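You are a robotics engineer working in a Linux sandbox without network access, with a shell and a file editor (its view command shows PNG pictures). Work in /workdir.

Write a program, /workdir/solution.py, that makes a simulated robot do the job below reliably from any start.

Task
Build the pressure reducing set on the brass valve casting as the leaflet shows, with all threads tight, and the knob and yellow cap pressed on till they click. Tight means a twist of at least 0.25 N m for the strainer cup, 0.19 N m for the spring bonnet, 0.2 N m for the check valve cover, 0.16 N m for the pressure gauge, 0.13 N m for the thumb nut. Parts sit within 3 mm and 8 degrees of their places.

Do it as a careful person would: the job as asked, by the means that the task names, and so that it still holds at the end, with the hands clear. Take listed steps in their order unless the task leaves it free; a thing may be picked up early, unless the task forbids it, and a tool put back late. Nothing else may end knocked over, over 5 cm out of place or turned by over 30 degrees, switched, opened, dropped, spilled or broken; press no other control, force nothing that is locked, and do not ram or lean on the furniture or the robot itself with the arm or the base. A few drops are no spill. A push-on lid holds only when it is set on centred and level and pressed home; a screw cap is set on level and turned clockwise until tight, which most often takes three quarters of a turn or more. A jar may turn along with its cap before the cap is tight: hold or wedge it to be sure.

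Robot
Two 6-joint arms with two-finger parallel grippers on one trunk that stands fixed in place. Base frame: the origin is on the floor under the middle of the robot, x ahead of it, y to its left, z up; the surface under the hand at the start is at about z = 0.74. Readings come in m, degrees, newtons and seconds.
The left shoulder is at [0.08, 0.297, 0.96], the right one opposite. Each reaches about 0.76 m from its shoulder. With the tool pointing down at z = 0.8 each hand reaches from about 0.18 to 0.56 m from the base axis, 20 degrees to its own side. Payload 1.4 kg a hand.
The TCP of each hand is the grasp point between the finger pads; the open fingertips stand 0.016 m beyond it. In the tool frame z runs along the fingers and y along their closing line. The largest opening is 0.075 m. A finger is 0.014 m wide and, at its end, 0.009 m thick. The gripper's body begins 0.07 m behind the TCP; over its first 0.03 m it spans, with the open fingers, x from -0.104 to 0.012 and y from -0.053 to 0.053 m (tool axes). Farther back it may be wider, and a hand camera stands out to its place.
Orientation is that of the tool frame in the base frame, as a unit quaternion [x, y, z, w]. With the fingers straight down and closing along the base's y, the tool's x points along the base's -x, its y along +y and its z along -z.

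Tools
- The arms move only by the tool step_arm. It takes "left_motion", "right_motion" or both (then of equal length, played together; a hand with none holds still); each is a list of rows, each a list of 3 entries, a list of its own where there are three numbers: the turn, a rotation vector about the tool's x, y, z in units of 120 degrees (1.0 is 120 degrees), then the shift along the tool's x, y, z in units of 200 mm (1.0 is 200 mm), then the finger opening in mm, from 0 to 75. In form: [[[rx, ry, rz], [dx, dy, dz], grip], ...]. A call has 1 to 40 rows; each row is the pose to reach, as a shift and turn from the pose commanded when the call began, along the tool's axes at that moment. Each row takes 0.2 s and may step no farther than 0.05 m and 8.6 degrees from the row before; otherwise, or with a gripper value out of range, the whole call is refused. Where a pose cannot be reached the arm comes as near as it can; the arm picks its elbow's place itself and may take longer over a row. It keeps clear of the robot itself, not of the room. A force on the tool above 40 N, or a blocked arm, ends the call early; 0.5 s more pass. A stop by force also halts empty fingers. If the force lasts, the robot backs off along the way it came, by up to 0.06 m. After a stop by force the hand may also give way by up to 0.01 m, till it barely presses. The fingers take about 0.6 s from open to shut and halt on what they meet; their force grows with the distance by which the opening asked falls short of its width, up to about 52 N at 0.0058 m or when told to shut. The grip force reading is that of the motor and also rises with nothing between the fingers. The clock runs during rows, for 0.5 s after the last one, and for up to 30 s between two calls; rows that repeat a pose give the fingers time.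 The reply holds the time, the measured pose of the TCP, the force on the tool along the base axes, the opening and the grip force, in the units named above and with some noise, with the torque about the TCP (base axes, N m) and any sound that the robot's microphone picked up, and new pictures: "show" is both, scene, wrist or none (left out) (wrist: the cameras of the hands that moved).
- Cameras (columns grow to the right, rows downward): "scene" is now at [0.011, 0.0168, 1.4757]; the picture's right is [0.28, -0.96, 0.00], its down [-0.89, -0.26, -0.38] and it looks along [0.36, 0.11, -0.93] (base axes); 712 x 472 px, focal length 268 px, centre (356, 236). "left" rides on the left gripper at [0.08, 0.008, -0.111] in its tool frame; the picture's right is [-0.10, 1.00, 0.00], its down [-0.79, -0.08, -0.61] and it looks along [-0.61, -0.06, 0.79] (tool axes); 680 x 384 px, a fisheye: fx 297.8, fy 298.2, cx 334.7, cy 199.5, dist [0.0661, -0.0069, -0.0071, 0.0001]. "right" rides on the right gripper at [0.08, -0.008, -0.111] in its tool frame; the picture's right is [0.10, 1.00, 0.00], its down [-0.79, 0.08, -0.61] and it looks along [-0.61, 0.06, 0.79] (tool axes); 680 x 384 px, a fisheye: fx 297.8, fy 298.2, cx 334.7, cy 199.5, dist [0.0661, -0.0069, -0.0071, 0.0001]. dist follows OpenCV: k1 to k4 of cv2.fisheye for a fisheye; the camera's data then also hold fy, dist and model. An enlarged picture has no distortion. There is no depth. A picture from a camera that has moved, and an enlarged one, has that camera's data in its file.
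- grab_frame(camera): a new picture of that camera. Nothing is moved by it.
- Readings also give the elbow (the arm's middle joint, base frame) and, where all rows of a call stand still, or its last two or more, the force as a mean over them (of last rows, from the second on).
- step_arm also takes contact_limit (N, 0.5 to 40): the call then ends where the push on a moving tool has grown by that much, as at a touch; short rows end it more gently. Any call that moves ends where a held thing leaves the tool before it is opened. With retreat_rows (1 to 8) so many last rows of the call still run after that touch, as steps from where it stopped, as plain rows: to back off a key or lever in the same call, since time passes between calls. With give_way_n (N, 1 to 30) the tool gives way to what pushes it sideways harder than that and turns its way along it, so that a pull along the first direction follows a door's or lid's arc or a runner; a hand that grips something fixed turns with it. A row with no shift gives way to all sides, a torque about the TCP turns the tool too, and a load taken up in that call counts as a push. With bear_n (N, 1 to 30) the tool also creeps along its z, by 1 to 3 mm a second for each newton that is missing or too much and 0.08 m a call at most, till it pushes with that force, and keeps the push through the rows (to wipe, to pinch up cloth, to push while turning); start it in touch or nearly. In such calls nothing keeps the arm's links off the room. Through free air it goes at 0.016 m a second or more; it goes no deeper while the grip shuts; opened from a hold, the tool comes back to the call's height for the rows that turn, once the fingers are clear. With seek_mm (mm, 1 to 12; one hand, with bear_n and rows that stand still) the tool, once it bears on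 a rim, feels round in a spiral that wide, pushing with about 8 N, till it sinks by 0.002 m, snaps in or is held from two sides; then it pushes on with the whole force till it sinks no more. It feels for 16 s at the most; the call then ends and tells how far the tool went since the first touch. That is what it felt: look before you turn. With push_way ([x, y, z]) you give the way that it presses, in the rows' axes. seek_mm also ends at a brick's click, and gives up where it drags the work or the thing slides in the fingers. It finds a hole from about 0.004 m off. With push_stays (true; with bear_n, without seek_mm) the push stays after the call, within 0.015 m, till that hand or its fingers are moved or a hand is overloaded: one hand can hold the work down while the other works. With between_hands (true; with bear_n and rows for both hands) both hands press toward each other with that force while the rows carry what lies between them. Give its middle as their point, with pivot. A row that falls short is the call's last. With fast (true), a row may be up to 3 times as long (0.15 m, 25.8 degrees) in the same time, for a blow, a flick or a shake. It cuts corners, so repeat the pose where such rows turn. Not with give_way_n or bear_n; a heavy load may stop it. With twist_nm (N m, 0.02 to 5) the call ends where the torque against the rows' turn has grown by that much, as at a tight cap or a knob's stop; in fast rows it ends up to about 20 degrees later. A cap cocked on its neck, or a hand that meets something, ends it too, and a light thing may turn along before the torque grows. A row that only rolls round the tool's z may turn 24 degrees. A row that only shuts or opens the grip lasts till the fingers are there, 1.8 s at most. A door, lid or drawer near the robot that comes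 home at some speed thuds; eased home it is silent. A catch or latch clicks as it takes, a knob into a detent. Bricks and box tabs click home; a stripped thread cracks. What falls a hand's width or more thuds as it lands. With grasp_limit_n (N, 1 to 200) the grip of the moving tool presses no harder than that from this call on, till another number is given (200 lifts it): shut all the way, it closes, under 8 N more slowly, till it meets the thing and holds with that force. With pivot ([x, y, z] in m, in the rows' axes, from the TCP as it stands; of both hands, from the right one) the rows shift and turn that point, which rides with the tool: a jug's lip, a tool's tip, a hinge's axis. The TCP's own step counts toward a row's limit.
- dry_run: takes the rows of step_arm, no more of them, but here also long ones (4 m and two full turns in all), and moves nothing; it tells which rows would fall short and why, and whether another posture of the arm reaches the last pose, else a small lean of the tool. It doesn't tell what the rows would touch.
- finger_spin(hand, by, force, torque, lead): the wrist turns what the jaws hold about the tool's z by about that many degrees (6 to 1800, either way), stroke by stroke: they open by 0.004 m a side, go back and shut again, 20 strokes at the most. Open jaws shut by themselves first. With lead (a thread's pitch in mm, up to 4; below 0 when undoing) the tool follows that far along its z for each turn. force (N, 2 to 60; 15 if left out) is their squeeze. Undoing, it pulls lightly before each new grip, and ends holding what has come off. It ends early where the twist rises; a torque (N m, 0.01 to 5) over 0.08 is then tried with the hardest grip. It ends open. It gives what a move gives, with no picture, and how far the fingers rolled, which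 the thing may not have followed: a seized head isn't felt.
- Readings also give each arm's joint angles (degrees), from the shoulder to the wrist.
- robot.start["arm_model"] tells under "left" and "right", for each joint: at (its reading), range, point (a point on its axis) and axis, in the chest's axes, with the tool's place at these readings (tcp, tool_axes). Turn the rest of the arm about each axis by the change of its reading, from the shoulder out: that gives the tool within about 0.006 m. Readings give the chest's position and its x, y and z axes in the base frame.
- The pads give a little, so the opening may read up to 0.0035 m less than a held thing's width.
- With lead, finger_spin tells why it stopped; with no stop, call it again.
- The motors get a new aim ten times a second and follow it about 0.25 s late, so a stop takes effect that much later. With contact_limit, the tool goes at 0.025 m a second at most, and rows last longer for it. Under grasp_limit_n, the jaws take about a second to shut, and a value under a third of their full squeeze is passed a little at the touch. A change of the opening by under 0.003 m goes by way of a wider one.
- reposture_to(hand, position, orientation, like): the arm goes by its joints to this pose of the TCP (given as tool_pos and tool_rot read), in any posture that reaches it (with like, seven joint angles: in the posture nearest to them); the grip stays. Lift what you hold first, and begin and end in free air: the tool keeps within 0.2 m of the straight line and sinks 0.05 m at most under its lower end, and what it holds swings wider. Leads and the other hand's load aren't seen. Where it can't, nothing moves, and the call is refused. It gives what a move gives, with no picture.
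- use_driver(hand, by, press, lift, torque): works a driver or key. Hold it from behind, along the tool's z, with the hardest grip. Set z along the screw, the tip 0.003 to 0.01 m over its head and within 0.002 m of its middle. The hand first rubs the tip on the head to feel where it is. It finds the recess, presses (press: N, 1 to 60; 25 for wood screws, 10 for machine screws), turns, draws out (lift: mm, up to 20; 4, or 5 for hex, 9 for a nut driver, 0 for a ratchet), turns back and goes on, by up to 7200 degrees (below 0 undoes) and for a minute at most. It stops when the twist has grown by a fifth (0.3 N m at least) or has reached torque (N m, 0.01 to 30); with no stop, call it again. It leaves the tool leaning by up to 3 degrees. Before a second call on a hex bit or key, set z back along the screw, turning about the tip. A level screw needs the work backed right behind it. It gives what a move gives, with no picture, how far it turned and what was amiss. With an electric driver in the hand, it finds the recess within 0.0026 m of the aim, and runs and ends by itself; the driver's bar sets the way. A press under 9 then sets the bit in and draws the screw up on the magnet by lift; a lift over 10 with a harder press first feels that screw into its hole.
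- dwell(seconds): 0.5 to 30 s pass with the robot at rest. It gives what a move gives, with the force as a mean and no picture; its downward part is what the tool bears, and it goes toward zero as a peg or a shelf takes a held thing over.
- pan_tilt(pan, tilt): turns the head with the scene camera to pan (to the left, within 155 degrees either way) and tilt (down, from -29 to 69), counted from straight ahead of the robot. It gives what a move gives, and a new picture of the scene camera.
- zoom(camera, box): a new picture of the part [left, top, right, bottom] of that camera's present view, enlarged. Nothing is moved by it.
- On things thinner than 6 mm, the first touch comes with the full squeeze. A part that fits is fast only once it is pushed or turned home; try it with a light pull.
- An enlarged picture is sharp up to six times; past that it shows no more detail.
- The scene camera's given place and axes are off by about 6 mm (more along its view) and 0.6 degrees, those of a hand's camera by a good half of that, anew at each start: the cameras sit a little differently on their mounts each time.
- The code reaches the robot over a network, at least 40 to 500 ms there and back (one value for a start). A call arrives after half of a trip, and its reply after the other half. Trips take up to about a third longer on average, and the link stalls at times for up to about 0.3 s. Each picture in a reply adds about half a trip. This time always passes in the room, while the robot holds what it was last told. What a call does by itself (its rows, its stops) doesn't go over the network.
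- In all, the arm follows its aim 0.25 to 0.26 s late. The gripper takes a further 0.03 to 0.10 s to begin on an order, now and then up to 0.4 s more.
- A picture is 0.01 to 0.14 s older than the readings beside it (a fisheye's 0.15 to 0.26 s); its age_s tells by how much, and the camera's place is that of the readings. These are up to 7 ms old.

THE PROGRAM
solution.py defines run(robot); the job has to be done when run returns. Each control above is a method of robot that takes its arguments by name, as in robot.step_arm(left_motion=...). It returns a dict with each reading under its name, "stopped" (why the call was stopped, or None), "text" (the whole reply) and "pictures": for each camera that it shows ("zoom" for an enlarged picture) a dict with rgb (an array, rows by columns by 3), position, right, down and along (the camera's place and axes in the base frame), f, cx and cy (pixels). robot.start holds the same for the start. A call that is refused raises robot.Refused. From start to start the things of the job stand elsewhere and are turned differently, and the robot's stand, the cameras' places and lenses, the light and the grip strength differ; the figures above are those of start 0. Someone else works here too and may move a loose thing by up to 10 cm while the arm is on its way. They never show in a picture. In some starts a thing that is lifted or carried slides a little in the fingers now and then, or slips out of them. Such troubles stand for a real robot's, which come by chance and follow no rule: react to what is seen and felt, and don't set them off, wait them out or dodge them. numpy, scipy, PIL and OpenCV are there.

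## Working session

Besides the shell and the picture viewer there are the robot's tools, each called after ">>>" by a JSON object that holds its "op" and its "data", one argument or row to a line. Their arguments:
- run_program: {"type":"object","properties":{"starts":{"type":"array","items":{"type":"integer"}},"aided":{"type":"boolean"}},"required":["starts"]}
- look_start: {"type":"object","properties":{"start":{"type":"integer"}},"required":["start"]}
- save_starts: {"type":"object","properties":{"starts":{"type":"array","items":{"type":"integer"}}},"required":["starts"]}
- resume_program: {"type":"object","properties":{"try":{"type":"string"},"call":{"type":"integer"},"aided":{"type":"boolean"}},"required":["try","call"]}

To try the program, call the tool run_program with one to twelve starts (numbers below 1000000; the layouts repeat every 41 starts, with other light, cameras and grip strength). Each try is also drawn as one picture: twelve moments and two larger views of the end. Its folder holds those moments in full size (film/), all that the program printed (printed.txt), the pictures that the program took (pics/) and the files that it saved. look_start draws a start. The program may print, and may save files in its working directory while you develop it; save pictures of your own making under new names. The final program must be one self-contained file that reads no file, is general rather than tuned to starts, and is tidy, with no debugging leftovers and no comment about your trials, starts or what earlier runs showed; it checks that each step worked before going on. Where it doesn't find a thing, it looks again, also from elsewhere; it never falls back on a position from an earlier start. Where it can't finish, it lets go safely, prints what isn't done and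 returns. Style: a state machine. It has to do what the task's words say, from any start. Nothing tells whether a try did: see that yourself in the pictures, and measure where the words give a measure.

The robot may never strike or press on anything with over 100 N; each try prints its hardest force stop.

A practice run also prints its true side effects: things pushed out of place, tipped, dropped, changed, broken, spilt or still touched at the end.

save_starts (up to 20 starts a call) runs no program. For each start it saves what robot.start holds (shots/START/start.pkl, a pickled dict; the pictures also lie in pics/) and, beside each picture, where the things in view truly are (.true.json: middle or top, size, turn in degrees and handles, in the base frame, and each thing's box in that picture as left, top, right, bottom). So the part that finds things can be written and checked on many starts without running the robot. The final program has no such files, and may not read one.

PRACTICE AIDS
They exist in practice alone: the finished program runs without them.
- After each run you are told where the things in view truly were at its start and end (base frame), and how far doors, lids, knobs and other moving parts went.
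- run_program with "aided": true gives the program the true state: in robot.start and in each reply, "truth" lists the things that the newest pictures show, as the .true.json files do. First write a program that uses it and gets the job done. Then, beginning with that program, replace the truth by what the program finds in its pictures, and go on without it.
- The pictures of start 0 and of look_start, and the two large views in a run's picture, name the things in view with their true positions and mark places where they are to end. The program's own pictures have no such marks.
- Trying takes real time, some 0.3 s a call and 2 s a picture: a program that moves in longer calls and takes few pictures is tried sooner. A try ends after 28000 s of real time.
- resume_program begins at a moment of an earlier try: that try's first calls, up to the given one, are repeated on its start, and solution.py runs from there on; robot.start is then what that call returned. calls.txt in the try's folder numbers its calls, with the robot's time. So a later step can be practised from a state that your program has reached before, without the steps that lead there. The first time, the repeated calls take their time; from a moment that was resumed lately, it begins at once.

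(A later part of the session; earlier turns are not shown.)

```bash
cd /workdir && cat src/a_geom.py src/b_bench.py
```

```text
"""Builds the pressure reducing set on the brass valve casting."""
import heapq
import itertools
import re
from functools import cached_property, lru_cache, partial

import cv2
import numpy as np

cv2.setNumThreads(1)

MM = 0.001
DEG = np.pi / 180
UP = np.array([0.0, 0.0, 1.0])
TABLE_Z = 0.74
DOWN = np.diag([-1.0, 1.0, -1.0])


class Trouble(Exception):
    """A step did not work out; the state machine decides what comes next."""


# ---------------------------------------------------------------- geometry

def norm(v):
    return np.sqrt(np.sum(np.square(v), axis=-1))


def unit(v):
    v = np.asarray(v, float)
    return v / (norm(v)[..., None] + 1e-12)


def cross(a, b):
    a, b = np.asarray(a), np.asarray(b)
    return np.stack([a[..., 1] * b[..., 2] - a[..., 2] * b[..., 1],
                     a[..., 2] * b[..., 0] - a[..., 0] * b[..., 2],
                     a[..., 0] * b[..., 1] - a[..., 1] * b[..., 0]], -1)


def rot(vector):
    return cv2.Rodrigues(np.asarray(vector, float))[0]


def rotvec(R):
    axis = np.array([R[2, 1] - R[1, 2], R[0, 2] - R[2, 0], R[1, 0] - R[0, 1]]) / 2
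    sine, cosine = norm(axis), (np.trace(R) - 1) / 2
    if cosine < -0.99:
        return cv2.Rodrigues(R)[0].ravel()
    return axis * (np.arctan2(sine, cosine) / sine if sine > 1e-9 else 1.0)


def rot_z(angle):
    return rot(UP * angle)


def rot_between(a, b):
    """The smallest rotation that takes direction a to direction b."""
    axis = cross(a, b)
    if norm(axis) < 1e-9:
        return np.eye(3) if a @ b > 0 else rot(np.pi * across(a))
    return rot(unit(axis) * np.arctan2(norm(axis), a @ b))


def across(a):
    return unit(cross(a, [1.0, 0, 0] if abs(a[0]) < 0.8 else [0, 1.0, 0]))


def angle_between(a, b):
    return np.arctan2(norm(cross(a, b)), a @ b)


def heading(angle):
    return np.array([np.cos(angle), np.sin(angle), 0.0])


def azimuth(v):
    return np.arctan2(v[1], v[0])


def wrap(angle):
    return (angle + np.pi) % (2 * np.pi) - np.pi


def at_height(point, z):
    return np.array([point[0], point[1], z])


def from_quaternion(q):
    q = unit(q)
    return rot(unit(q[:3]) * 2 * np.arctan2(norm(q[:3]), q[3]))


def to_quaternion(R):
    vector = rotvec(R)
    return np.r_[unit(vector) * np.sin(norm(vector) / 2), np.cos(norm(vector) / 2)]


def gauss_newton(residual, x, step, rounds=3):
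    """Least squares by finite differences; gives the solution and its information matrix."""
    for _ in range(rounds):
        r = residual(x)
        J = np.stack([(residual(x + d) - r) / s for d, s in zip(np.diag(step), step)], 1)
        info = J.T @ J
        x = x - np.linalg.solve(info, J.T @ r)
    return x, info


# ---------------------------------------------------------------- pictures

class View:
    """A picture with the pose and lens of the camera that took it."""

    def __init__(self, picture):
        self.rgb = np.ascontiguousarray(picture["rgb"])
        self.p = np.array(picture["position"], float)
        u, _, vt = np.linalg.svd(np.array([picture[k] for k in ("right", "down", "along")], float).T)
        self.R = u @ vt
        self.f = np.array([picture["f"], picture.get("fy", picture["f"])], float)
        self.centre = np.array([picture["cx"], picture["cy"]], float)
        self.dist = np.array(picture["dist"]) if picture.get("model") == "fisheye" else None
        self.size = np.array(self.rgb.shape[1::-1])
        self.cache = {}

    def posed(self, p, R):
        other = object.__new__(View)
        other.__dict__.update(self.__dict__, p=p, R=R)
        return other

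    def _stretch(self, angle):
        k, a2 = self.dist, angle * angle
        return 1 + a2 * (k[0] + a2 * (k[1] + a2 * (k[2] + a2 * k[3])))

    def project(self, points):
        d = (points - self.p) @ self.R
        if self.dist is None:
            return self.centre + self.f * d[..., :2] / np.maximum(d[..., 2:], 1e-6)
        r = norm(d[..., :2]) + 1e-12
        angle = np.minimum(np.arctan2(r, d[..., 2]), 1.5)
        return self.centre + self.f * d[..., :2] * (angle * self._stretch(angle) / r)[..., None]

    def ray(self, pixels):
        xy = (np.asarray(pixels, float) - self.centre) / self.f
        if self.dist is None:
            return unit(np.concatenate([xy, np.ones_like(xy[..., :1])], -1)) @ self.R.T
        r = norm(xy)[..., None] + 1e-12
        angle = r
        for _ in range(8):
            angle = r / self._stretch(angle)
        return np.concatenate([xy / r * np.sin(angle), np.cos(angle)], -1) @ self.R.T

    def on_plane(self, pixels, z):
        return hit_plane(self.p, self.ray(pixels), z)

    def shows(self, pixels, margin=0):
        return np.all((pixels >= margin) & (pixels <= self.size - 1 - margin), axis=-1)

    def scale(self, point):
        """Pixels per metre at that point."""
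        d = point - self.p
        return self.f[0] / (norm(d) if self.dist is not None else max(d @ self.R[:, 2], 1e-3))


def hit_plane(origin, rays, z):
    return origin + rays * ((z - origin[2]) / np.minimum(rays[..., 2:], -1e-6))


def sample(image, pixels):
    """Bilinear samples at an array of pixels; zero outside the picture."""
    flat = np.asarray(pixels, np.float32).reshape(-1, 2)
    count = len(flat)
    flat = np.concatenate([flat, np.zeros((-count % 256 + 256, 2), np.float32)]).reshape(-1, 256, 2)
    values = cv2.remap(image, flat, None, cv2.INTER_LINEAR)
    return values.reshape(-1, *image.shape[2:])[:count].reshape(pixels.shape[:-1] + image.shape[2:])


def blur(image, sigma):
    return cv2.GaussianBlur(image, (0, 0), sigma)


def shrink(mask, size):
    return cv2.erode(mask.astype(np.uint8), np.ones((size, size), np.uint8)) > 0


def grow(mask, size):
    return cv2.dilate(mask.astype(np.uint8), cv2.getStructuringElement(cv2.MORPH_ELLIPSE, (size, size))) > 0


def tone(view, sigma):
    """The picture on a scale where edges weigh much the same in light and in shade."""
    sigma = max(0.6, round(sigma * 2) / 2)
    if ("tone", sigma) not in view.cache:
        view.cache["tone", sigma] = blur(np.sqrt(view.rgb.astype(np.float32) + 8), sigma)
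    return view.cache["tone", sigma]


def find_edges(view, points, tangents, reach, usable=None):
    """Looks across each model edge for the picture's edge.

    Gives the edge pixels, their normals and their weights.
    """
    pixels = view.project(points)
    along = unit(view.project(points + 1e-4 * tangents) - pixels)
    normals = along[:, ::-1] * [1, -1]
    reach = max(reach * view.scale(points.mean(0)), 2.0)
    step = max(0.5, reach / 10)
    offsets = np.arange(-12, 13) * step
    line = pixels[:, None] + offsets[:, None] * normals[:, None]
    image = tone(view, 0.8 * step)
    strip = sum(sample(image, line + k * max(step, 1.2) * along[:, None]) for k in (-1, 0, 1)) / 3
    slope = norm(strip[:, 2:] - strip[:, :-2]) * max(0.8 * step, 1.0) / step
    peak = (slope[:, 1:-1] >= slope[:, :-2]) & (slope[:, 1:-1] > slope[:, 2:])
    merit = peak * np.sqrt(slope[:, 1:-1]) * np.exp(-(offsets[2:-2] / reach) ** 2 * 1.5)
    best = merit.argmax(1) + 1
    before, top, after = (slope[np.arange(len(best)), best + k] for k in (-1, 0, 1))
    fraction = np.clip(0.5 * (before - after) / (before - 2 * top + after - 1e-9), -0.5, 0.5)
    found = pixels + (offsets[best + 1] + fraction * step)[:, None] * normals
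    weight = np.clip((top - 0.15) / 0.6, 0, 1) * (merit.max(1) > 0) * view.shows(pixels, reach + 3)
    if usable is not None:
        weight = weight * usable(pixels)
    return found, normals, weight


def fit_edges(model, x, sigma, reaches, noise=0.4 * MM):
    """Moves the parameters x till the model's edges lie on the pictures' edges.

    model(x) gives a list of (place, tangents, usable), where place(x) gives a view and the
    edge points for parameters near x. sigma is how far each parameter may be from its first value.
    Gives the parameters, the share of edges that were met, and the parameters' deviations.
    """
    start, sigma = np.array(x, float), np.array(sigma, float)
    x, steps = start, np.diag(np.minimum(sigma, 0.01) * 0.01)
    for reach in reaches:
        rows, gaps, weights = [], [], []
        for place, tangents, usable in model(x):
            view, points = place(x)
            if not len(points):
                continue
            found, normals, weight = find_edges(view, points, tangents, reach, usable)
            pixels, scale = view.project(points), view.scale(points.mean(0))
            moved = [place(x + d) for d in steps]
            rows.append(np.stack([np.sum((v.project(X) - pixels) * normals, 1) for v, X in moved], 1)
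                        / np.diag(steps) / scale)
            gaps.append(np.sum((found - pixels) * normals, 1) / scale)
            seen = view.shows(pixels, 4) & (usable(pixels) > 0 if usable else True)
            weights.append(np.where(seen, weight, -1))
        if not rows:
            return x, 0.0, sigma
        J, gap, weight = np.concatenate(rows), np.concatenate(gaps), np.concatenate(weights)
        change = np.zeros(len(x))
        for width in (0.7, 0.4, 0.3, 0.3):
            w = np.maximum(weight, 0) / (1 + ((gap - J @ change) / (width * reach)) ** 2) ** 2 / noise ** 2
            info = (J.T * w) @ J + np.diag(sigma ** -2)
            change = np.linalg.solve(info, (J.T * w) @ gap + (start - x) / sigma ** 2)
        x = x + change
    met = np.maximum(weight, 0) * np.exp(-((gap - J @ change) / (0.6 * reaches[-1])) ** 2)
    return x, met.sum() / max(np.sum(weight >= 0), 1), np.sqrt(np.diag(np.linalg.inv(info)))


# ---------------------------------------------------------------- the bench as the head camera sees it

BOARD_SIZE = np.array([0.264, 0.34])
BOARD_Z = 0.754
MAP_ORIGIN = np.array([0.10, -0.70])
MAP_SHAPE = (720, 1400)


def plane_grid(origin, shape, step, z):
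    x, y = (np.arange(n, dtype=np.float32) * step + o for n, o in zip(shape, origin))
    return np.stack([*np.meshgrid(x, y, indexing="ij"), np.full(shape, z, np.float32)], -1)


def warp(image, view, grid):
    pixels = view.project(grid).astype(np.float32)
    return cv2.remap(image, pixels, None, cv2.INTER_LINEAR)


def mat_mask(rgb):
    r, g, b = np.moveaxis(blur(rgb, 1).astype(np.float32) + 1, -1, 0)
    return (g > 1.07 * r) & (g < 1.9 * r) & (g > 0.95 * b) & (g < 1.6 * b) & (g > 22)


def wood_mask(rgb):
    r, g, b = np.moveaxis(blur(rgb, 1).astype(np.float32) + 1, -1, 0)
    return (r > 0.995 * g) & (r > 1.22 * b) & (r < 1.7 * g) & (r > 70)


class Board:
    """The kit board, whose known size also tells the head camera's height and tilt."""

    def __init__(self, centre, yaw):
        self.centre, self.yaw = at_height(centre, BOARD_Z), yaw

    def to_world(self, local):
        return self.centre + np.asarray(local) @ rot_z(self.yaw).T

    def outside(self, points):
        """Distance beyond the board's outline; negative over the board."""
        local = (points - self.centre) @ rot_z(self.yaw)
        return np.max(np.abs(local[..., :2]) - BOARD_SIZE / 2, axis=-1)

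    def floor(self, points):
        return np.where(self.outside(points) < 0, BOARD_Z, TABLE_Z)


def outline_board(tiles):
    """The board's rough place: where a rectangle of its size holds most wood."""
    step = 2 * MM
    grid = plane_grid(MAP_ORIGIN, np.array(MAP_SHAPE) // 2, step, BOARD_Z)
    vote = np.zeros(grid.shape[:2], np.float32)
    for view in tiles:
        vote += warp(wood_mask(view.rgb).astype(np.float32) - mat_mask(view.rgb), view, grid)
    vote = np.clip(vote, -1, 1)
    middle = (vote.shape[1] / 2, vote.shape[0] / 2)
    best = (-np.inf,)
    for degrees in np.arange(-12, 12.5, 1.5):
        turn = cv2.getRotationMatrix2D(middle, -degrees, 1)
        turned = cv2.warpAffine(vote, turn, vote.shape[::-1])
        inner, outer = (np.round(BOARD_SIZE[::-1] / step).astype(int) + k for k in (0, 8))
        score = (2 * cv2.boxFilter(turned, -1, tuple(inner), normalize=False)
                 - cv2.boxFilter(turned, -1, tuple(outer), normalize=False))
        _, top, _, where = cv2.minMaxLoc(score)
        if top > best[0]:
            column, row = cv2.invertAffineTransform(turn) @ [*where, 1]
            best = (top, MAP_ORIGIN + step * np.array([row, column]), degrees * DEG)
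    if best[0] < 0.4 * np.prod(BOARD_SIZE / step):
        raise Trouble("the kit board was not found")
    return Board(*best[1:])


def fit_board(tiles):
    """Gives the board and the correction (rise, turn) of the head camera's pose."""
    rough = outline_board(tiles)
    eye = rot_z(-rough.yaw) @ (tiles[0].p - rough.centre)
    points, tangents = [], []
    for axis, sign in itertools.product((0, 1), (-1, 1)):
        line = np.zeros((70, 3))
        line[:, axis] = sign * BOARD_SIZE[axis] / 2
        line[:, 1 - axis] = np.linspace(-0.48, 0.48, 70) * BOARD_SIZE[1 - axis]
        if sign * (eye[axis] - line[0, axis]) > 0:
            line[:, 2] = TABLE_Z - BOARD_Z
        points.append(line)
        tangents.append(np.tile(np.eye(3)[1 - axis], (70, 1)))
    points, tangents = np.concatenate(points), np.concatenate(tangents)
    entries = []
    for view in tiles:
        seen = view.shows(view.project(rough.to_world(points)), 25)
        rgb = view.rgb.astype(np.float32) + 4
        warmth = np.clip(110 + 600 * np.log(rgb[..., :1] / rgb[..., 1:2]), 0, 120)
        warm = view.posed(view.p, view.R)
        warm.rgb, warm.cache = np.repeat(warmth, 3, 2), {}

        def place(x, warm=warm, local=points[seen]):
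            board = Board(rough.centre[:2] + x[:2], rough.yaw + x[2])
            return warm.posed(warm.p + UP * x[3], rot([x[4], x[5], 0]) @ warm.R), board.to_world(local)

        entries.append((place, tangents[seen] @ rot_z(rough.yaw).T, None))
    x, share, _ = fit_edges(lambda x: entries, np.zeros(6), [0.03, 0.03, 0.05, 0.01, 0.01, 0.01],
                            np.array([12, 8, 5, 3, 2, 1.2, 1.0]) * MM)
    if share < 0.35:
        raise Trouble("the kit board's edges were not found")
    return Board(rough.centre[:2] + x[:2], rough.yaw + x[2]), x[3], rot([x[4], x[5], 0])


def mat_texture(view, grid):
    """The fine mottling of the bench mat on a 1 mm grid, and where the mat is seen."""
    if "mottle" not in view.cache:
        light = np.log(view.rgb.astype(np.float32) @ np.float32([0.3, 0.55, 0.15]) + 4)
        view.cache["mottle"] = np.dstack([blur(light, 0.6), shrink(mat_mask(view.rgb), 5)])
    light, seen = np.moveaxis(warp(view.cache["mottle"], view, grid), -1, 0)
    seen = (seen > 0.99).astype(np.float32)
    fine, wide = (blur(light * seen, s) / (blur(seen, s) + 1e-4) for s in (1.3, 5))
    return np.clip(fine - wide, -0.05, 0.05) * seen, seen


class MatMap:
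    """The mat's mottling, by which a hand camera tells where it truly is."""

    def __init__(self, tiles):
        self.grid = plane_grid(MAP_ORIGIN, MAP_SHAPE, MM, TABLE_Z)
        self.texture = np.zeros(MAP_SHAPE, np.float32)
        self.weight = np.zeros(MAP_SHAPE, np.float32)
        for view in tiles:
            self.add(view)

    def add(self, view):
        corners = view.on_plane(view.size * np.array([[0, 0], [0, 1], [1, 0], [1, 1]]), TABLE_Z)
        part = self.window(corners.min(0), corners.max(0))
        if min(self.weight[part].shape) < 10:
            return
        texture, seen = mat_texture(view, self.grid[part])
        del view.cache["mottle"]
        weight = np.minimum(cv2.distanceTransform(seen.astype(np.uint8), cv2.DIST_L2, 3), 20)
        weight = np.maximum(weight - 2, 0)
        total = self.weight[part] + weight
        self.texture[part] = (self.texture[part] * self.weight[part] + texture * weight) / (total + 1e-6)
        self.weight[part] = total

    @staticmethod
    def window(low, high):
        first, last = (np.clip((p[:2] - MAP_ORIGIN) / MM, 0, MAP_SHAPE).astype(int) for p in (low, high))
        return slice(first[0], last[0]), slice(first[1], last[1])

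    def match(self, view, search, half=16):
        """Patches of the mat: where the view's pose puts them, and where they are."""
        middle = view.on_plane([340, 130], TABLE_Z)
        span = np.clip(1.3 * (view.p[2] - TABLE_Z), 0.2, 0.32)
        part = self.window(middle - span, middle + span)
        grid = self.grid[part]
        if min(grid.shape[:2]) < 50:
            return np.zeros((2, 0, 3))
        texture, seen = mat_texture(view, grid)
        seen = shrink(seen, 5).astype(np.float32)
        texture *= seen
        full = cv2.blur(seen, (2 * half + 1,) * 2) > 0.7
        pitch = int(np.clip(np.sqrt(full.sum() / (60 if search > 10 else 160)), 9, 40))
        pairs, wide = [], half + search
        for i, j in np.argwhere(full[half:-half:pitch, half:-half:pitch]) * pitch + half:
            a, b = i + part[0].start, j + part[1].start
            if min(a, b) < wide or a + wide >= MAP_SHAPE[0] or b + wide >= MAP_SHAPE[1]:
                continue
            score = cv2.matchTemplate(self.texture[a - wide:a + wide + 1, b - wide:b + wide + 1],
                                      texture[i - half:i + half + 1, j - half:j + half + 1],
                                      cv2.TM_CCOEFF_NORMED)
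            _, top, _, (x, y) = cv2.minMaxLoc(score)
            if top < 0.5 or not (0 < x < 2 * search and 0 < y < 2 * search):
                continue
            dx, dy = (0.5 * (lo - hi) / (lo - 2 * top + hi - 1e-9)
                      for lo, hi in (score[y, x - 1:x + 2:2], score[y - 1:y + 2:2, x]))
            pairs.append((grid[i, j], grid[i, j] + MM * np.array([y + dy - search, x + dx - search, 0])))
        return np.array(pairs, float).reshape(-1, 2, 3).transpose(1, 0, 2)

    def locate(self, view, searches):
        """The view at its true pose and the information on that pose (shift, turn), or None."""
        for search in searches:
            seen, true = self.match(view, search)
            if len(seen) < 10:
                return None
            rays = seen - view.p
            slant = np.clip(0.2 / norm(rays), 0.4, 1.0)
            gaps = (true - seen)[:, :2]
            support = np.sum(norm(gaps[:, None] - gaps) < 0.25 * search * MM, axis=1)
            x = np.r_[gaps[support.argmax()], 0, 0, 0, 0]

            def miss(x):
                return (hit_plane(view.p + x[:3], rays @ rot(x[3:]).T, TABLE_Z) - true)[:, :2]

            for width in np.array([0.3, 0.2, 0.1, 0.06]) * search * MM + 0.4 * MM:
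                weight = slant / (1 + (norm(miss(x)) / width) ** 2) / (0.7 * MM)
                x, info = gauss_newton(
                    lambda x: np.r_[(miss(x) * weight[:, None]).ravel(), x / 0.05], x, np.full(6, 1e-5), 1)
            view = view.posed(view.p + x[:3], rot(x[3:]) @ view.R)
        good = norm(miss(x)) < 1.0 * MM
        return (view, info) if good.sum() >= max(10, 0.5 * len(good)) else None
```

```bash
cd /workdir && cat src/c_arm.py
```

```text
# ---------------------------------------------------------------- the arms

SIDE = {"left": 1, "right": -1}
SHOULDER_Z, SHOULDER_OUT = 0.96, 0.02
UPPER_ARM, FOREARM, FOREARM_BEND = 0.264, np.hypot(0.245, 0.06), np.arctan2(0.06, 0.245)
WRIST_LINK, HAND_LINK, HAND_OFFSET = 0.0739, 0.1664, 0.044
JOINT_LOW = np.array([-140, -88, 2, -88, -88, -118]) * DEG
JOINT_HIGH = np.array([140, 118, 175, 88, 88, 118]) * DEG
FRICTION_LAG = np.array([0.25, 0.78, 0.60, 0.40, 0.36, 0.38]) * DEG
WEIGHT_LAG = np.array([0, 0.08, -0.2, 0.1, 0, 0]) * DEG
JOINT_PLAY = 0.25 * DEG
OPEN = 75.0


def base_of(hand):
    return np.array([0.06, 0.3 * SIDE[hand], SHOULDER_Z])


def forward(hand, q):
    """The tool's pose at these joint angles, and the places of elbow, wrist and hand."""
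    out, side = heading(q[0]), heading(q[0] + np.pi / 2)

    def link(angle):
        return np.sin(angle) * out + np.cos(angle) * UP

    pitch = q[1] + q[2] + q[3]
    elbow = base_of(hand) + SHOULDER_OUT * out + UPPER_ARM * link(q[1])
    wrist = elbow + FOREARM * link(q[1] + q[2] - FOREARM_BEND)
    centre = wrist + WRIST_LINK * link(pitch)
    z = np.cos(q[4]) * link(pitch) + np.sin(q[4]) * side
    back = link(pitch + np.pi / 2)
    x = np.cos(q[5]) * back + np.sin(q[5]) * cross(z, back)
    return centre + HAND_LINK * z + HAND_OFFSET * x, np.array([x, cross(z, x), z]).T, (elbow, wrist, centre)


def inverse(hand, p, R):
    """Joint angles for tool poses (arrays allowed); NaN where the arm is too short."""
    x, z = R[..., :, 0], R[..., :, 2]
    centre = p - HAND_LINK * z - HAND_OFFSET * x - base_of(hand)
    yaw = np.arctan2(centre[..., 1], centre[..., 0])
    out = np.stack([np.cos(yaw), np.sin(yaw), 0 * yaw], -1)
    pitch = np.arctan2(np.sum(z * out, -1), z[..., 2]) % (2 * np.pi)
    lean = np.arcsin(np.clip(np.sum(z * cross(UP, out), -1), -1, 1))
    back = np.cos(pitch)[..., None] * out - np.sin(pitch)[..., None] * UP
    roll = np.arctan2(np.sum(x * cross(z, back), -1), np.sum(x * back, -1))
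    far = norm(centre[..., :2]) - SHOULDER_OUT - WRIST_LINK * np.sin(pitch)
    high = centre[..., 2] - WRIST_LINK * np.cos(pitch)
    cosine = (far ** 2 + high ** 2 - UPPER_ARM ** 2 - FOREARM ** 2) / (2 * UPPER_ARM * FOREARM)
    bend = np.arccos(np.where(np.abs(cosine) <= 1, cosine, np.nan))
    shoulder = np.arctan2(far, high) - np.arctan2(FOREARM * np.sin(bend), UPPER_ARM + FOREARM * np.cos(bend))
    elbow = bend + FOREARM_BEND
    return np.stack([yaw, shoulder, elbow, pitch - shoulder - elbow, lean, roll], -1)


def joint_room(q):
    """The least angle left to any joint's limit or to the stretched arm; negative beyond."""
    room = np.minimum(np.min(np.minimum(q - JOINT_LOW, JOINT_HIGH - q), -1),
                      (q[..., 2] - FOREARM_BEND - 12 * DEG) / 3)
    return np.where(np.isnan(room), -1.0, room)


class ArmModel:
    """Learns where the hand truly is from what the motors read.

    Its parameters are joint offsets, flex under weight, play, and the mounts of base and hand.
    """

    SIGMA = np.r_[[0.03] * 6, [0.003] * 4, [0.002] * 6, [0.012, 0.012, 0.004], [0.008] * 3,
                  [0.002] * 3, [0.005] * 3]
    PLAY_GUESS = np.array([-0.06, -0.1, -0.08, -0.17, -0.07, -0.05]) * DEG

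    def __init__(self, hand):
        self.hand = hand
        self.x = np.zeros(len(self.SIGMA))
        self.x[10:16] = self.PLAY_GUESS
        self.info = np.diag(self.SIGMA ** -2.0)
        self.nudge = None

    def weight_torques(self, q):
        p, R, (elbow, wrist, centre) = forward(self.hand, q)
        out, shoulder = heading(q[0]), base_of(self.hand)
        masses = [((shoulder + elbow) / 2, 1.2), ((elbow + wrist) / 2, 1.0), (centre, 0.4),
                  (centre + 0.07 * R[:, 2], 0.8)]
        torques = [sum(9.8 * m * (c - joint) @ out for c, m in masses[k:])
                   for k, joint in enumerate((shoulder, elbow, wrist))]
        return np.array(torques + [-0.55 * np.sin(q[4])])

    def predict(self, x, q, play, torques):
        bent = q + x[:6] + x[10:16] * play
        bent[1:5] += x[6:10] * torques
        p, R, _ = forward(self.hand, bent)
        base, tilt = base_of(self.hand), rot(x[19:22])
        return base + x[16:19] + tilt @ (p + R @ x[22:25] - base), tilt @ R @ rot(x[25:28])

    def pose(self, q, play):
        p, R = self.predict(self.x, q, play, self.weight_torques(q))
        if self.nudge is None:
            return p, R
        where, shift, turn = self.nudge
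        near = np.exp(-(norm(q - where) / 0.7) ** 2)
        return p + near * shift, rot(near * turn) @ R

    def joints(self, p, R, play):
        """The motor angles that put the hand truly at this pose."""
        aim_p, aim_R = p, R
        q = inverse(self.hand, p, R)
        for _ in range(4):
            if np.isnan(q).any():
                q = inverse(self.hand, aim_p - 0.03 * unit(at_height(p - base_of(self.hand), 0)), aim_R)
                if np.isnan(q).any():
                    return q
            read_p, read_R, _ = forward(self.hand, q)
            true_p, true_R = self.pose(q, play)
            aim_p, aim_R = read_p + p - true_p, read_R @ true_R.T @ R
            q = inverse(self.hand, aim_p, aim_R)
        return q

    def learn(self, q, play, p, R, covariance):
        """Takes in a measured pose of the hand; covariance is that of its (shift, turn)."""
        torques, old = self.weight_torques(q), self.x

        def miss(x):
            model_p, model_R = self.predict(x, q, play, torques)
            return np.r_[p - model_p, rotvec(R @ model_R.T)]

        scatter = np.diag(np.r_[[0.6 * MM] * 3, [0.1 * DEG] * 3] ** 2)
        whiten = np.linalg.cholesky(np.linalg.inv(covariance + scatter)).T
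        prior = np.linalg.cholesky(self.info).T
        self.x, self.info = gauss_newton(lambda x: np.r_[whiten @ miss(x), prior @ (x - old)],
                                         old, np.full(len(old), 1e-6))
        rest = scatter @ np.linalg.solve(covariance + scatter, miss(self.x))
        self.nudge = (q, rest[:3], rest[3:])


class Arm:
    """One arm, moved in true coordinates.

    The motors' aim is kept as joint angles; it is unknown after a call that the robot steered itself.
    """

    def __init__(self, robot, hand):
        self.robot, self.hand = robot, hand
        self.model = ArmModel(hand)
        self.play = np.zeros(6)
        self.grip = OPEN
        self.q = self.aim = None
        self.read(robot.start)
        self.camera = View(robot.start["pictures"][hand])
        p, R, _ = forward(hand, self.q)
        self.mount_p, self.mount_R = R.T @ (self.camera.p - p), R.T @ self.camera.R

    def read(self, reply):
        def value(name):
            return np.array(reply[f"{self.hand}_{name}"], float)

        q = inverse(self.hand, value("tool_pos"), from_quaternion(value("tool_rot")))
        if np.isnan(q).any():
            q = self.q
        if self.q is not None:
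            self.play = np.clip(self.play + (q - self.q) / JOINT_PLAY * 2, -1, 1)
        self.q, self.reply = q, reply
        self.force, self.torque = value("contact_force"), value("torque")
        self.width = float(value("grip_width")) / MM
        return reply

    @property
    def pose(self):
        return self.model.pose(self.q, self.play)

    def solve(self, p, R):
        q = self.model.joints(p, R, self.play)
        q = self.model.joints(p, R, np.clip(self.play + np.nan_to_num(q - self.q) / JOINT_PLAY * 2, -1, 1))
        if joint_room(q) < 0:
            raise Trouble(f"the {self.hand} arm cannot reach there")
        return q

    def solve_near(self, p, R):
        """As solve, but the tool may lean outward to reach farther."""
        side = cross(unit(at_height(p - base_of(self.hand), 0)), UP)
        for lean in np.arange(0, 50, 4) * DEG:
            q = self.model.joints(p, rot(side * lean) @ R, self.play)
            if joint_room(q) >= 0:
                return q
        raise Trouble(f"the {self.hand} arm cannot reach there")

    def rows(self, aims, grips):
        p0, R0, _ = forward(self.hand, self.q if self.aim is None else self.aim)
        poses = [forward(self.hand, q)[:2] for q in aims]
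        return {self.hand + "_motion": [
            [(rotvec(R0.T @ R) / (120 * DEG)).tolist(), (R0.T @ (p - p0) / 0.2).tolist(),
             float(np.clip(grip, 0, OPEN))] for (p, R), grip in zip(poses, grips)]}

    def clears_body(self, postures):
        """Asks the robot whether these postures keep clear of its own body."""
        aims = [*np.linspace(self.q, postures[0], 7)[1:-1], *postures]
        text = self.robot.dry_run(**self.rows(aims, [self.grip] * len(aims)))["text"]
        short = re.search(r"fall short: row ([\d, ]+)", text)
        return not short or max(map(int, re.findall(r"\d+", short[1]))) <= 5

    def send(self, aims, **options):
        reply = self.read(self.robot.step_arm(**self.rows(aims, [self.grip] * len(aims)), **options))
        self.aim = None if reply["stopped"] or "bear_n" in options else aims[-1]
        return reply

    def stay(self, rows=1, grip=None, **options):
        """Rows that stand still: to work the fingers, or to let the robot press."""
        self.grip = self.grip if grip is None else grip
        aim = self.aim
        reply = self.send([self.q if aim is None else aim] * rows, **options)
        if aim is None:
            self.aim = None
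        return reply

    def twist(self, angle, **options):
        """Adds to the aim a turn about the tool's z, and holds it for a reading."""
        rows = [[[0, 0, angle / (120 * DEG)], [0, 0, 0], self.grip]] * 3
        self.aim = None
        return self.read(self.robot.step_arm(**{self.hand + "_motion": rows}, **options))

    def relax(self):
        """Takes the load off the joints."""
        self.aim_at(self.q)
        self.aim = self.q if self.aim is None else self.aim

    def aim_at(self, aim):
        """Gives the motors an aim near by, whatever their aim was before."""
        p, R, _ = forward(self.hand, aim)
        reply = self.read(self.robot.reposture_to(
            hand=self.hand, position=p.tolist(), orientation=to_quaternion(R).tolist(),
            like=self.reply[f"{self.hand}_joint angles"]))
        self.aim = None if reply["stopped"] else aim
        return reply

    def rest(self):
        """Lets the joints creep to a halt."""
        self.read(self.robot.dwell(seconds=0.5))

    def lead(self, path):
        """Aims that lead a joint path by the friction, so that the joints follow it."""
        aims, last = [], self.q
        lag = np.zeros(6) if self.aim is None else np.clip(self.aim - self.q, -2 * FRICTION_LAG, 2 * FRICTION_LAG)
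        softness = (0.25 + 0.9 * np.exp(-norm(path[-1] - self.q) / (1.5 * DEG))) * DEG
        for q in path:
            step = q - last
            lag = lag + (WEIGHT_LAG + np.sign(step) * FRICTION_LAG - lag) * (1 - np.exp(-np.abs(step) / softness))
            aims.append(q + lag)
            last = q
        return aims

    def split(self, aims, shift, turn):
        """Adds rows where a step would be too long."""
        rows, last = [], self.aim
        for q in aims:
            for count in itertools.count(1):
                steps = [last + (q - last) * k / count for k in range(count + 1)]
                poses = [forward(self.hand, s) for s in steps]
                if all(norm(b[0] - a[0]) <= shift and norm(rotvec(b[1] @ a[1].T)) <= turn
                       for a, b in zip(poses, poses[1:])):
                    break
            rows += steps[1:]
            last = q
        return rows

    def play_path(self, path, fast=False, grip=None, **options):
        """Follows a joint path; gives the last reply, which tells of any stop."""
        if self.aim is None:
            self.relax()
        reach = 2.2 if fast else 1.0
        rows = self.split(self.lead(path), 0.046 * reach, 8.2 * DEG * reach)
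        self.grip = self.grip if grip is None else grip
        if fast:
            rows.append(rows[-1])
            options["fast"] = True
        for first in range(0, len(rows), 40):
            reply = self.send(rows[first:first + 40], **options)
            if self.aim is None:
                break
        return reply

    def line(self, p, R, step):
        """The joint path of a straight move."""
        p0, R0 = self.pose
        turn = rotvec(R @ R0.T)
        count = int(max(1, np.ceil(norm(p - p0) / step), np.ceil(norm(turn) / (7 * DEG))))
        return [self.solve(p0 + (p - p0) * k / count, rot(turn * k / count) @ R0) for k in range(1, count + 1)]

    def move(self, p, R, step=0.03, **options):
        return self.play_path(self.line(p, R, step), **options)

    def creep(self, q):
        """A short and exact step."""
        return self.aim_at(self.lead([q])[-1])

    def approach(self, p, R, within):
        """Creeps to a pose in free air till it is there, seen from above."""
        for _ in range(4):
            self.creep(self.solve(p, R))
            if norm((self.pose[0] - p) * [1, 1, 0.4]) < within:
                break

    def place_camera(self, view):
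        """Gives a picture just taken by this hand's camera its true pose."""
        p, R = self.pose
        return view.posed(p + R @ self.mount_p, R @ forward(self.hand, self.q)[1].T @ view.R)

    def learn(self, guess, view, info):
        """Takes in a picture whose pose was guessed as one thing and found to be another."""
        p, R = self.pose
        turn = view.R @ guess.R.T
        lever = turn @ (p - guess.p)
        carry = np.eye(6)
        carry[:3, 3:] = cross(np.eye(3), lever).T
        self.model.learn(self.q, self.play, view.p + lever, turn @ R, carry @ np.linalg.inv(info) @ carry.T)
```

```bash
cd /workdir && cat src/d_shapes.py src/e_kit.py src/f_hand.py
```

```text
# ---------------------------------------------------------------- shapes

class Lathe:
    """A body of revolution about z.

    Each loop lists its corners anticlockwise as (radius, height) in mm; a third entry gives
    the colour from that corner on. A smooth body shows no edges but its outline.
    """

    CELL, MARGIN = 0.5 * MM, 30 * MM

    def __init__(self, *loops, smooth=False):
        self.smooth, self.colours, starts, ends, self.before = smooth, [], [], [], []
        for loop in loops:
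            self.before += list(len(starts) + np.roll(np.arange(len(loop)), 1))
            for corner, following in zip(loop, loop[1:] + loop[:1]):
                self.colours.append(corner[2] if len(corner) > 2 else self.colours[-1])
                starts.append(corner[:2])
                ends.append(following[:2])
        self.starts, self.ends = np.array(starts) * MM, np.array(ends) * MM
        self.normals = unit((self.ends - self.starts)[:, ::-1] * [1, -1])
        self.faces = np.flatnonzero(self.starts[:, 0] + self.ends[:, 0] > 0)

    @cached_property
    def field(self):
        radius, height = self.starts.max(0) + self.MARGIN
        grid = np.stack(np.meshgrid(np.arange(0, radius, self.CELL) + 1e-7,
                                    np.arange(-self.MARGIN, height, self.CELL) + 1e-7), -1)
        nearest, inside = np.inf, False
        for a, b in zip(self.starts[self.faces], self.ends[self.faces]):
            along = np.clip((grid - a) @ (b - a) / np.sum((b - a) ** 2), 0, 1)
            nearest = np.minimum(nearest, norm(grid - a - along[..., None] * (b - a)))
            share = (grid[..., 1] - a[1]) / (b[1] - a[1] + 1e-15)
            inside = inside ^ ((share >= 0) & (share < 1) & (a[0] + share * (b[0] - a[0]) > grid[..., 0]))
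        return np.minimum(np.where(inside, -nearest, nearest) - self.MARGIN, 0).astype(np.float32)

    def distance(self, points):
        cells = np.stack([np.hypot(points[..., 0], points[..., 1]), points[..., 2] + self.MARGIN], -1)
        return sample(self.field, cells / self.CELL) + self.MARGIN

    @staticmethod
    def swept(corner, angles):
        r, h, angles = np.broadcast_arrays(corner[..., 0], corner[..., 1], angles)
        return np.stack([r * np.cos(angles), r * np.sin(angles), h], -1)

    def edges(self, eye, spacing):
        points, tangents = [], []
        for k in self.faces:
            a, b, normal = self.starts[k], self.ends[k], self.normals[k]
            if a[0] > 0:
                angles = np.linspace(0, 2 * np.pi, max(8, int(2 * np.pi * a[0] / spacing)), endpoint=False)
                ring = self.swept(a, angles + k)
                one, other = (np.sum(self.swept(n, angles + k) * (eye - ring), 1) > 0
                              for n in (normal, self.normals[self.before[k]]))
                seen = one ^ other if self.smooth else one | other
                points.append(ring[seen])
                tangents.append(cross(UP, ring[seen]) / a[0])
            count = int(norm(b - a) / spacing)
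            if count and normal[0] > 0.1:
                cosine = (a[0] - normal[1] * (eye[2] - a[1]) / normal[0]) / (norm(eye[:2]) + 1e-9)
                line = a + (b - a) * (np.arange(count)[:, None] + 0.5) / count
                for angle in (azimuth(eye) + np.array([-1, 1]) * np.arccos(cosine) if abs(cosine) < 1 else ()):
                    points.append(self.swept(line, angle))
                    tangents.append(np.tile(self.swept(unit(b - a), angle), (count, 1)))
        return np.concatenate(points), np.concatenate(tangents)

    def skin(self, spacing):
        points, normals, colours = [], [], []
        for k in self.faces:
            a, b = self.starts[k], self.ends[k]
            count = int(np.pi * (a[0] + b[0]) * norm(b - a) / spacing ** 2 + 0.5)
            share, angles = (np.arange(count) + 0.5) / max(count, 1), np.arange(count) * 2.399963
            if abs(b[0] - a[0]) > 1e-6:
                share = (np.sqrt(a[0] ** 2 + share * (b[0] ** 2 - a[0] ** 2)) - a[0]) / (b[0] - a[0])
            points.append(self.swept(a + share[:, None] * (b - a), angles))
            normals.append(self.swept(self.normals[k], angles))
            colours += [self.colours[k]] * count
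        return np.concatenate(points), np.concatenate(normals), np.array(colours, int)


class Block:
    """A box between two corners, given in mm."""

    def __init__(self, low, high, colour):
        self.middle, self.half = (np.add(high, low) / 2 * MM, np.subtract(high, low) / 2 * MM)
        self.colour = colour

    def distance(self, points):
        beyond = np.abs(points - self.middle) - self.half
        return norm(np.maximum(beyond, 0)) + np.minimum(beyond.max(-1), 0)

    def steps(self, axis, spacing):
        count = max(1, int(2 * self.half[axis] / spacing))
        return ((np.arange(count) + 0.5) / count * 2 - 1)[:, None] * self.half[axis] * np.eye(3)[axis]

    def edges(self, eye, spacing):
        points, tangents = [], []
        for axis, *signs in itertools.product(range(3), (-1, 1), (-1, 1)):
            corner = np.insert(signs, axis, 0)
            if np.any(corner * (eye - self.middle) > self.half):
                points.append(self.middle + corner * self.half + self.steps(axis, spacing))
                tangents.append(np.tile(np.eye(3)[axis], (len(points[-1]), 1)))
        return np.concatenate(points), np.concatenate(tangents)

    def skin(self, spacing):
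        points, normals = [], []
        for axis, sign in itertools.product(range(3), (-1, 1)):
            normal = sign * np.eye(3)[axis]
            face = self.steps(axis - 1, spacing)[:, None] + self.steps(axis - 2, spacing)
            points.append(self.middle + normal * self.half + face.reshape(-1, 3))
            normals.append(np.tile(normal, (len(points[-1]), 1)))
        points = np.concatenate(points)
        return points, np.concatenate(normals), np.full(len(points), self.colour)


class Hull:
    """A convex solid, given by its corners in mm; it only hides things."""

    def __init__(self, corners):
        self.corners = np.array(corners, float) * MM
        planes = []
        for a, b, c in itertools.combinations(self.corners, 3):
            for normal in unit(cross(b - a, c - a) * [[1e6], [-1e6]]):
                if norm(normal) > 0.9 and np.max((self.corners - a) @ normal) < 1e-7:
                    planes.append([*normal, -normal @ a])
        self.planes = np.unique(np.round(planes, 5), axis=0)

    def distance(self, points):
        return np.max(points @ self.planes[:, :3].T + self.planes[:, 3], -1)


class Group:
    """Shapes joined rigidly; each piece is a shape, or a shape with its place and turn."""

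    def __init__(self, *pieces):
        self.pieces = [Solid(*piece) if isinstance(piece, tuple) else Solid(piece) for piece in pieces]

    def distance(self, points):
        return np.min([piece.distance(points) for piece in self.pieces], 0)

    def edges(self, eye, spacing):
        return tuple(map(np.concatenate, zip(*[piece.all_edges(eye, spacing) for piece in self.pieces])))

    def skin(self, spacing):
        return tuple(map(np.concatenate, zip(*[piece.skin(spacing) for piece in self.pieces])))


@lru_cache(maxsize=None)
def skin_of(shape, spacing):
    points, normals, colours = shape.skin(spacing)
    outside = shape.distance(points) > -0.2 * MM
    return points[outside], normals[outside], colours[outside]


@lru_cache(maxsize=None)
def ball_of(shape):
    points = shape.corners if isinstance(shape, Hull) else skin_of(shape, 3 * MM)[0]
    middle = (points.min(0) + points.max(0)) / 2
    return middle, norm(points - middle).max() + 2 * MM


class Solid:
    """A shape at a pose."""

    def __init__(self, shape, p=(0, 0, 0), R=np.eye(3)):
        self.shape, self.p, self.R = shape, np.array(p, float), R

    @property
    def axis(self):
        return self.R[:, 2]

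    @property
    def middle(self):
        return self.at(ball_of(self.shape)[0])

    @property
    def size(self):
        return ball_of(self.shape)[1]

    def at(self, local):
        return self.p + np.asarray(local) @ self.R.T

    def local(self, points):
        return (points - self.p) @ self.R

    def carried(self, p, R):
        """The solid after it was given relative to a frame, and that frame is at this pose."""
        return Solid(self.shape, p + R @ self.p, R @ self.R)

    def relative(self, p, R):
        return Solid(self.shape, R.T @ (self.p - p), R.T @ self.R)

    def distance(self, points):
        return self.shape.distance(self.local(points))

    def all_edges(self, eye, spacing):
        points, tangents = self.shape.edges(self.local(eye), spacing)
        return self.at(points), tangents @ self.R.T

    def skin(self, spacing):
        points, normals, colours = skin_of(self.shape, spacing)
        return self.at(points), normals @ self.R.T, colours

    def hides(self, points, eye, margin=-0.15 * MM):
        """Which of the points lie behind this solid."""
        rays, middle, size = unit(eye - points), self.middle, self.size + max(margin, 0)
        along = np.sum((middle - points) * rays, 1)
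        half = np.sqrt(np.maximum(size ** 2 - norm(middle - points) ** 2 + along ** 2, 0))
        near = (half > 0) & (along + half > 0)
        hidden = np.zeros(len(points), bool)
        if near.any():
            first, last = np.maximum(along - half, 0)[near], (along + half)[near]
            depths = first[:, None] + (last - first)[:, None] * np.linspace(0.1, 1, 24) ** 1.7
            hidden[near] = self.distance(points[near, None] + depths[..., None] * rays[near, None]).min(1) < margin
        return hidden

    def edges(self, eye, spacing, others=()):
        """The edges that can be seen from the eye, and their tangents."""
        points, tangents = self.all_edges(eye, spacing)
        seen = ~self.hides(points, eye) & (self.distance(points) > -0.2 * MM)
        for other in others:
            seen[seen] = ~other.hides(points[seen], eye, 0.5 * MM)
        return points[seen], tangents[seen]


def refine(solid, views, shift, turn, reaches, others=(), frame=np.eye(3)):
    """Fits a solid's pose to the pictures' edges.

    shift and turn tell how far the pose may be off, along and about the frame's axes.
    Gives the solid, and the share of its edges that were met.
    """
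    middle = solid.middle

    def posed(x):
        R = rot(frame @ x[3:])
        return Solid(solid.shape, middle + frame @ x[:3] + R @ (solid.p - middle), R @ solid.R)

    def model(x):
        now, entries = posed(x), []
        for view in views:
            points, tangents = now.edges(view.p, max(1.2 * MM, now.size / 50), others)
            entries.append((lambda x, view=view, local=now.local(points): (view, posed(x).at(local)),
                            tangents, None))
        return entries

    sigma = np.maximum(np.r_[np.broadcast_to(shift, 3), np.broadcast_to(turn, 3)], 1e-6)
    x, share, _ = fit_edges(model, np.zeros(6), sigma, np.array(reaches) * MM)
    return posed(x), share


# ---------------------------------------------------------------- the kit

MAT, WOOD, BRASS, BLACK, WHITE, GREY, STEEL, BLUE, GREEN, YELLOW, ORANGE, RED, CLEAR = range(13)
ALONG_X = rot([0, np.pi / 2, 0])


def ring(inner, outer, height, colour):
    return Lathe([(inner, 0, colour), (outer, 0), (outer, height), (inner, height)])


def coil(height):
    return [(11.7 + 1.5 * np.cos(a), height + 1.5 * np.sin(a), GREEN) for a in np.arange(8) * np.pi / 4]


SHAPES = {
    "cup seal": ring(17.8, 21.2, 4, BLACK),
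    "strainer mesh": Lathe([(9, 0, WHITE), (11.7, 0), (11.7, 5, GREY), (11.7, 55, WHITE), (11.7, 60), (9, 60)]),
    "strainer cup": Lathe([(18, 0, BLACK), (21.6, 0), (21.6, 14), (19, 14, CLEAR), (19, 57), (16, 61), (0, 61),
                           (0, 57), (15.5, 57), (15.5, 14, BLACK), (18, 14)]),
    "reducer cartridge": Lathe([(0, 0, BLUE), (11, 0), (11, 16), (6, 16, BRASS), (6, 32), (5, 33), (0, 33)]),
    "diaphragm": Lathe([(6.5, 0, BLACK), (17.7, 0), (17.7, 3.5), (10, 3.5, STEEL), (10, 14), (6.5, 14)]),
    "slip ring": ring(14.3, 17.7, 11, WHITE),
    "coil spring": Lathe(*[coil(h) for h in np.linspace(1.5, 38.5, 7)], smooth=True),
    "spring plate": Lathe([(0, 0, BRASS), (9.5, 0), (9.5, 6), (13.6, 6), (13.6, 9), (6, 9), (6, 18), (5, 19), (0, 19)]),
    "spring bonnet": Lathe([(22.5, 0, BLACK), (25, 0), (25, 16), (23, 18), (18, 18), (18, 61.5), (16.5, 63),
                            (8, 63, BRASS), (8, 72), (7, 73), (0, 73), (0, 58, BLACK), (14.5, 58), (14.5, 14), (22.5, 14)]),
    "setting knob": Lathe([(8.3, 0, GREEN), (16.7, 0), (16.7, 16), (14.7, 18), (0, 18), (0, 10), (8.3, 10)]),
    "fibre washer": ring(13.2, 16, 4, ORANGE),
    "check valve": Lathe([(0, 0, WHITE), (10, 0), (10, 22), (7, 22, GREY), (7, 36), (0, 36)]),
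    "check valve cover": Lathe([(13.5, 0, BRASS), (16.2, 0), (16.2, 12), (15.2, 13), (10.5, 13), (10.5, 21), (12.2, 21),
                                (12.2, 27), (0, 27), (0, 23), (8, 23), (8, 10), (13.5, 10)]),
    "pressure gauge": Lathe([(0, 0, BRASS), (6.6, 0), (6.6, 14), (10, 14), (10, 22, BLACK), (20, 22), (20, 41),
                             (18.3, 42, WHITE), (0, 42)]),
    "test point cap": Lathe([(5.2, 0, YELLOW), (8.1, 0), (8.1, 16), (7, 17), (0, 17), (0, 11), (5.2, 11)]),
    "thumb nut": Lathe([(3, 0, BRASS), (6, 0), (6, 5), (9.5, 5), (9.5, 14), (3, 14)]),
    "stop lever": Group(Block((-8.6, -8.6, 0), (-4.8, 8.6, 8), STEEL), Block((4.8, -8.6, 0), (8.6, 8.6, 8), STEEL),
                        Block((-4.8, -8.6, 0), (4.8, -4.8, 8), STEEL), Block((-4.8, 4.8, 0), (4.8, 8.6, 8), STEEL),
                        Block((8.6, -8, 4), (24, 8, 8), STEEL), Block((24, -8.6, 2.5), (56.5, 8.6, 12), RED)),
}

PORTS = {"stem": -113, "strainer": -57, "reducer": 3, "check": 57, "test": 88, "gauge": 122}


def port(name, *profile):
    return Lathe([(0, 20, BRASS), (profile[0][0], 20), *profile]), (PORTS[name] * MM, 0, 0)


CASTING = Group(
    port("stem", (10, 47), (3, 47), (3, 64.5), (1.9, 65.6), (0, 65.6)),
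    port("strainer", (21.9, 42.3), (17.4, 42.3), (17.4, 54.5), (16.5, 55.5), (13.8, 55.5), (12.4, 54.2), (12.4, 41), (0, 41)),
    port("reducer", (24, 53.8), (21.4, 53.8), (21.4, 64.3), (20.6, 65.2), (19.2, 65.2), (18.4, 64.2), (18.4, 54.5),
         (12.6, 54.5), (11.6, 53.2), (11.6, 38), (0, 38)),
    port("check", (16.3, 50.3), (12.9, 50.3), (12.9, 60.7), (12.1, 61.5), (11.4, 61.5), (10.3, 60.4), (10.3, 48), (0, 48)),
    port("test", (8.4, 45.1), (4.6, 45.1), (4.6, 54.2), (3.6, 55.4), (0, 55.4)),
    port("gauge", (10.4, 51.5), (8.1, 51.5), (6.8, 50.4), (6.8, 40), (0, 40)),
    (Lathe([(0, 0, BRASS), (13.3, 0), (13.3, 13), (17.3, 13), (17.3, 312), (13.3, 312), (13.3, 325), (0, 325)]),
     (-0.1615, 0, 0.021), ALONG_X),
    *[(Lathe([(0, 0, BRASS), (21, 0), (21, 10), (0, 10)]), (s * MM, 0, 0.021), ALONG_X) for s in (-148, 141)],
    *[Block((s - 10.3, -36, 0), (s + 10.3, 36, 6), BRASS) for s in (-57, 97)],
    Block((-117.4, -4.4, 47), (-108.6, 4.4, 55), BRASS), Block((-147.5, -4.5, 38), (-140.5, 4.5, 49.5), BRASS))


class Kind:
    """What is known of a part; heights are in mm above the casting's feet.

    seat: where its foot ends up. mouth: where its foot can first catch on something.
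    start: where its foot is when it is let go, or when turning or pressing begins.
    tip: how far above its foot the fingertips hold it for fitting. fix: how it is made fast.
    """

    def __init__(self, name, port, seat, start, mouth, tip, fix=None, torque=0.0, either_way=False):
        self.name, self.shape, self.port = name, SHAPES[name], PORTS[port] * MM
        self.seat, self.start, self.mouth, self.tip = seat * MM, start * MM, mouth * MM, tip * MM
        self.fix, self.torque, self.either_way = fix, torque, either_way
        self.round = isinstance(self.shape, Lathe)

    @cached_property
    def points(self):
        return skin_of(self.shape, 1.5 * MM)[0]

    @cached_property
    def height(self):
        return self.points[:, 2].max()

    @cached_property
    def diameter(self):
        return 2 * self.points[:, 1].max()


KINDS = {kind.name: kind for kind in (
    Kind("cup seal", "strainer", 42, 43, 55.5, 0, either_way=True),
    Kind("strainer mesh", "strainer", 37, 38, 55.5, 38, either_way=True),
    Kind("strainer cup", "strainer", 46, 50.5, 55.5, 36, "screw", 0.25),
    Kind("reducer cartridge", "reducer", 37, 41, 53.5, 25),
    Kind("diaphragm", "reducer", 53, 60, 70, 6.5),
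    Kind("slip ring", "reducer", 57, 60.5, 65, 5.5, either_way=True),
    Kind("coil spring", "reducer", 57, 58, 68, 22, either_way=True),
    Kind("spring plate", "reducer", 91, 91.5, 97, 10.5),
    Kind("spring bonnet", "reducer", 53, 57.7, 65, 40, "screw", 0.19),
    Kind("setting knob", "reducer", 115, 118, 126, 3, "click"),
    Kind("fibre washer", "check", 49, 50.5, 61.5, 0, either_way=True),
    Kind("check valve", "check", 37, 40, 61.5, 26),
    Kind("check valve cover", "check", 53, 57.3, 61.5, 4, "screw", 0.2),
    Kind("test point cap", "test", 44, 47, 55.4, 8, "click"),
    Kind("pressure gauge", "gauge", 40, 44, 51.5, 27, "screw", 0.16),
    Kind("stop lever", "stem", 47, 49, 65.6, 1),
    Kind("thumb nut", "stem", 55, 59.5, 65.6, 6, "screw", 0.13))}


def peg(x, y, radius, height):
    return Solid(Lathe([(0, 0, WOOD), (radius, 0), (radius, height), (0, height)]), (x * MM, y * MM, 0))


PEGS = [peg(100, 140, 12, 10), peg(-38, 140, 19, 13), peg(-38, 70, 14, 10), peg(-38, -70, 14, 13),
        peg(30, 70, 14, 11), peg(100, -140, 11, 13),
        Solid(Block((-116, 14, 0), (-88, 26, 10), WOOD)), Solid(Block((-116, 62, 0), (-88, 69, 10), WOOD))]


# ---------------------------------------------------------------- the gripper

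FINGERTIP = 16.5 * MM
FINGER_OUTLINE = np.array([[(5.4, 6.5, -3.2), (5.4, 3.3, 14.8)], [(5.4, 0, 14.8), (-5.0, 0, 14.8)],
                           [(-5.0, 0, 14.8), (-23.2, 0.5, -3.2)]]) * MM


def finger(side):
    """One finger in the tool frame, with its pad on the plane y = 0."""
    levels = [(15.5, -5.2, 3.4), (-5, -25, 7), (-36, -56, 22), (-50, -92, 28), (-62, -92, 28)]
    return Group(*[Hull([(x, side * y, z) for z, back, thick in pair for x in (5.6, back) for y in (0, thick)])
                   for pair in zip(levels, levels[1:])])


FINGERS = {side: finger(side) for side in (-1, 1)}


def fingers_at(p, R, width):
    """The fingers' pieces for a tool pose and an opening in mm."""
    return [Solid(piece.shape, p + R[:, 1] * side * width * MM / 2, R)
            for side, group in FINGERS.items() for piece in group.pieces]


def find_mount(view, width):
    """The camera's true place in the tool frame, from a picture of the open fingers in that frame."""
    share = np.linspace(0.12, 0.88, 14)[:, None]
    line = np.concatenate([a + share * (b - a) for a, b in FINGER_OUTLINE]) + [0, width * MM / 2, 0]
    along = np.repeat(unit(FINGER_OUTLINE[:, 1] - FINGER_OUTLINE[:, 0]), len(share), 0)
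    image, pixels = tone(view, 2.0), []
    shifts = np.stack(np.meshgrid(*[np.arange(-70, 71, 2)] * 2), -1).reshape(-1, 1, 2)
    for mirror in ([1, 1, 1], [1, -1, 1]):
        guess = view.project(line * mirror)
        normals = 2 * unit(view.project((line + 1e-4 * along) * mirror) - guess)[:, ::-1] * [1, -1]
        contrast = norm(sample(image, guess + shifts + normals) - sample(image, guess + shifts - normals))
        pixels.append(guess + shifts[np.minimum(contrast, 1.2).mean(1).argmax()])
    points, tangents = (np.r_[v, v * [1, -1, 1]] for v in (line, along))
    p = gauss_newton(lambda p: (view.posed(p, view.R).project(points) - np.concatenate(pixels)).ravel(),
                     view.p, np.full(3, 1e-5))[0]
    p, met, _ = fit_edges(lambda _: [(lambda p: (view.posed(p, view.R), points), tangents, None)],
                          p, [4 * MM] * 3, np.array([1, 0.6, 0.4]) * MM)
    return p if met > 0.6 and norm(p - view.p) < 14 * MM else None
```

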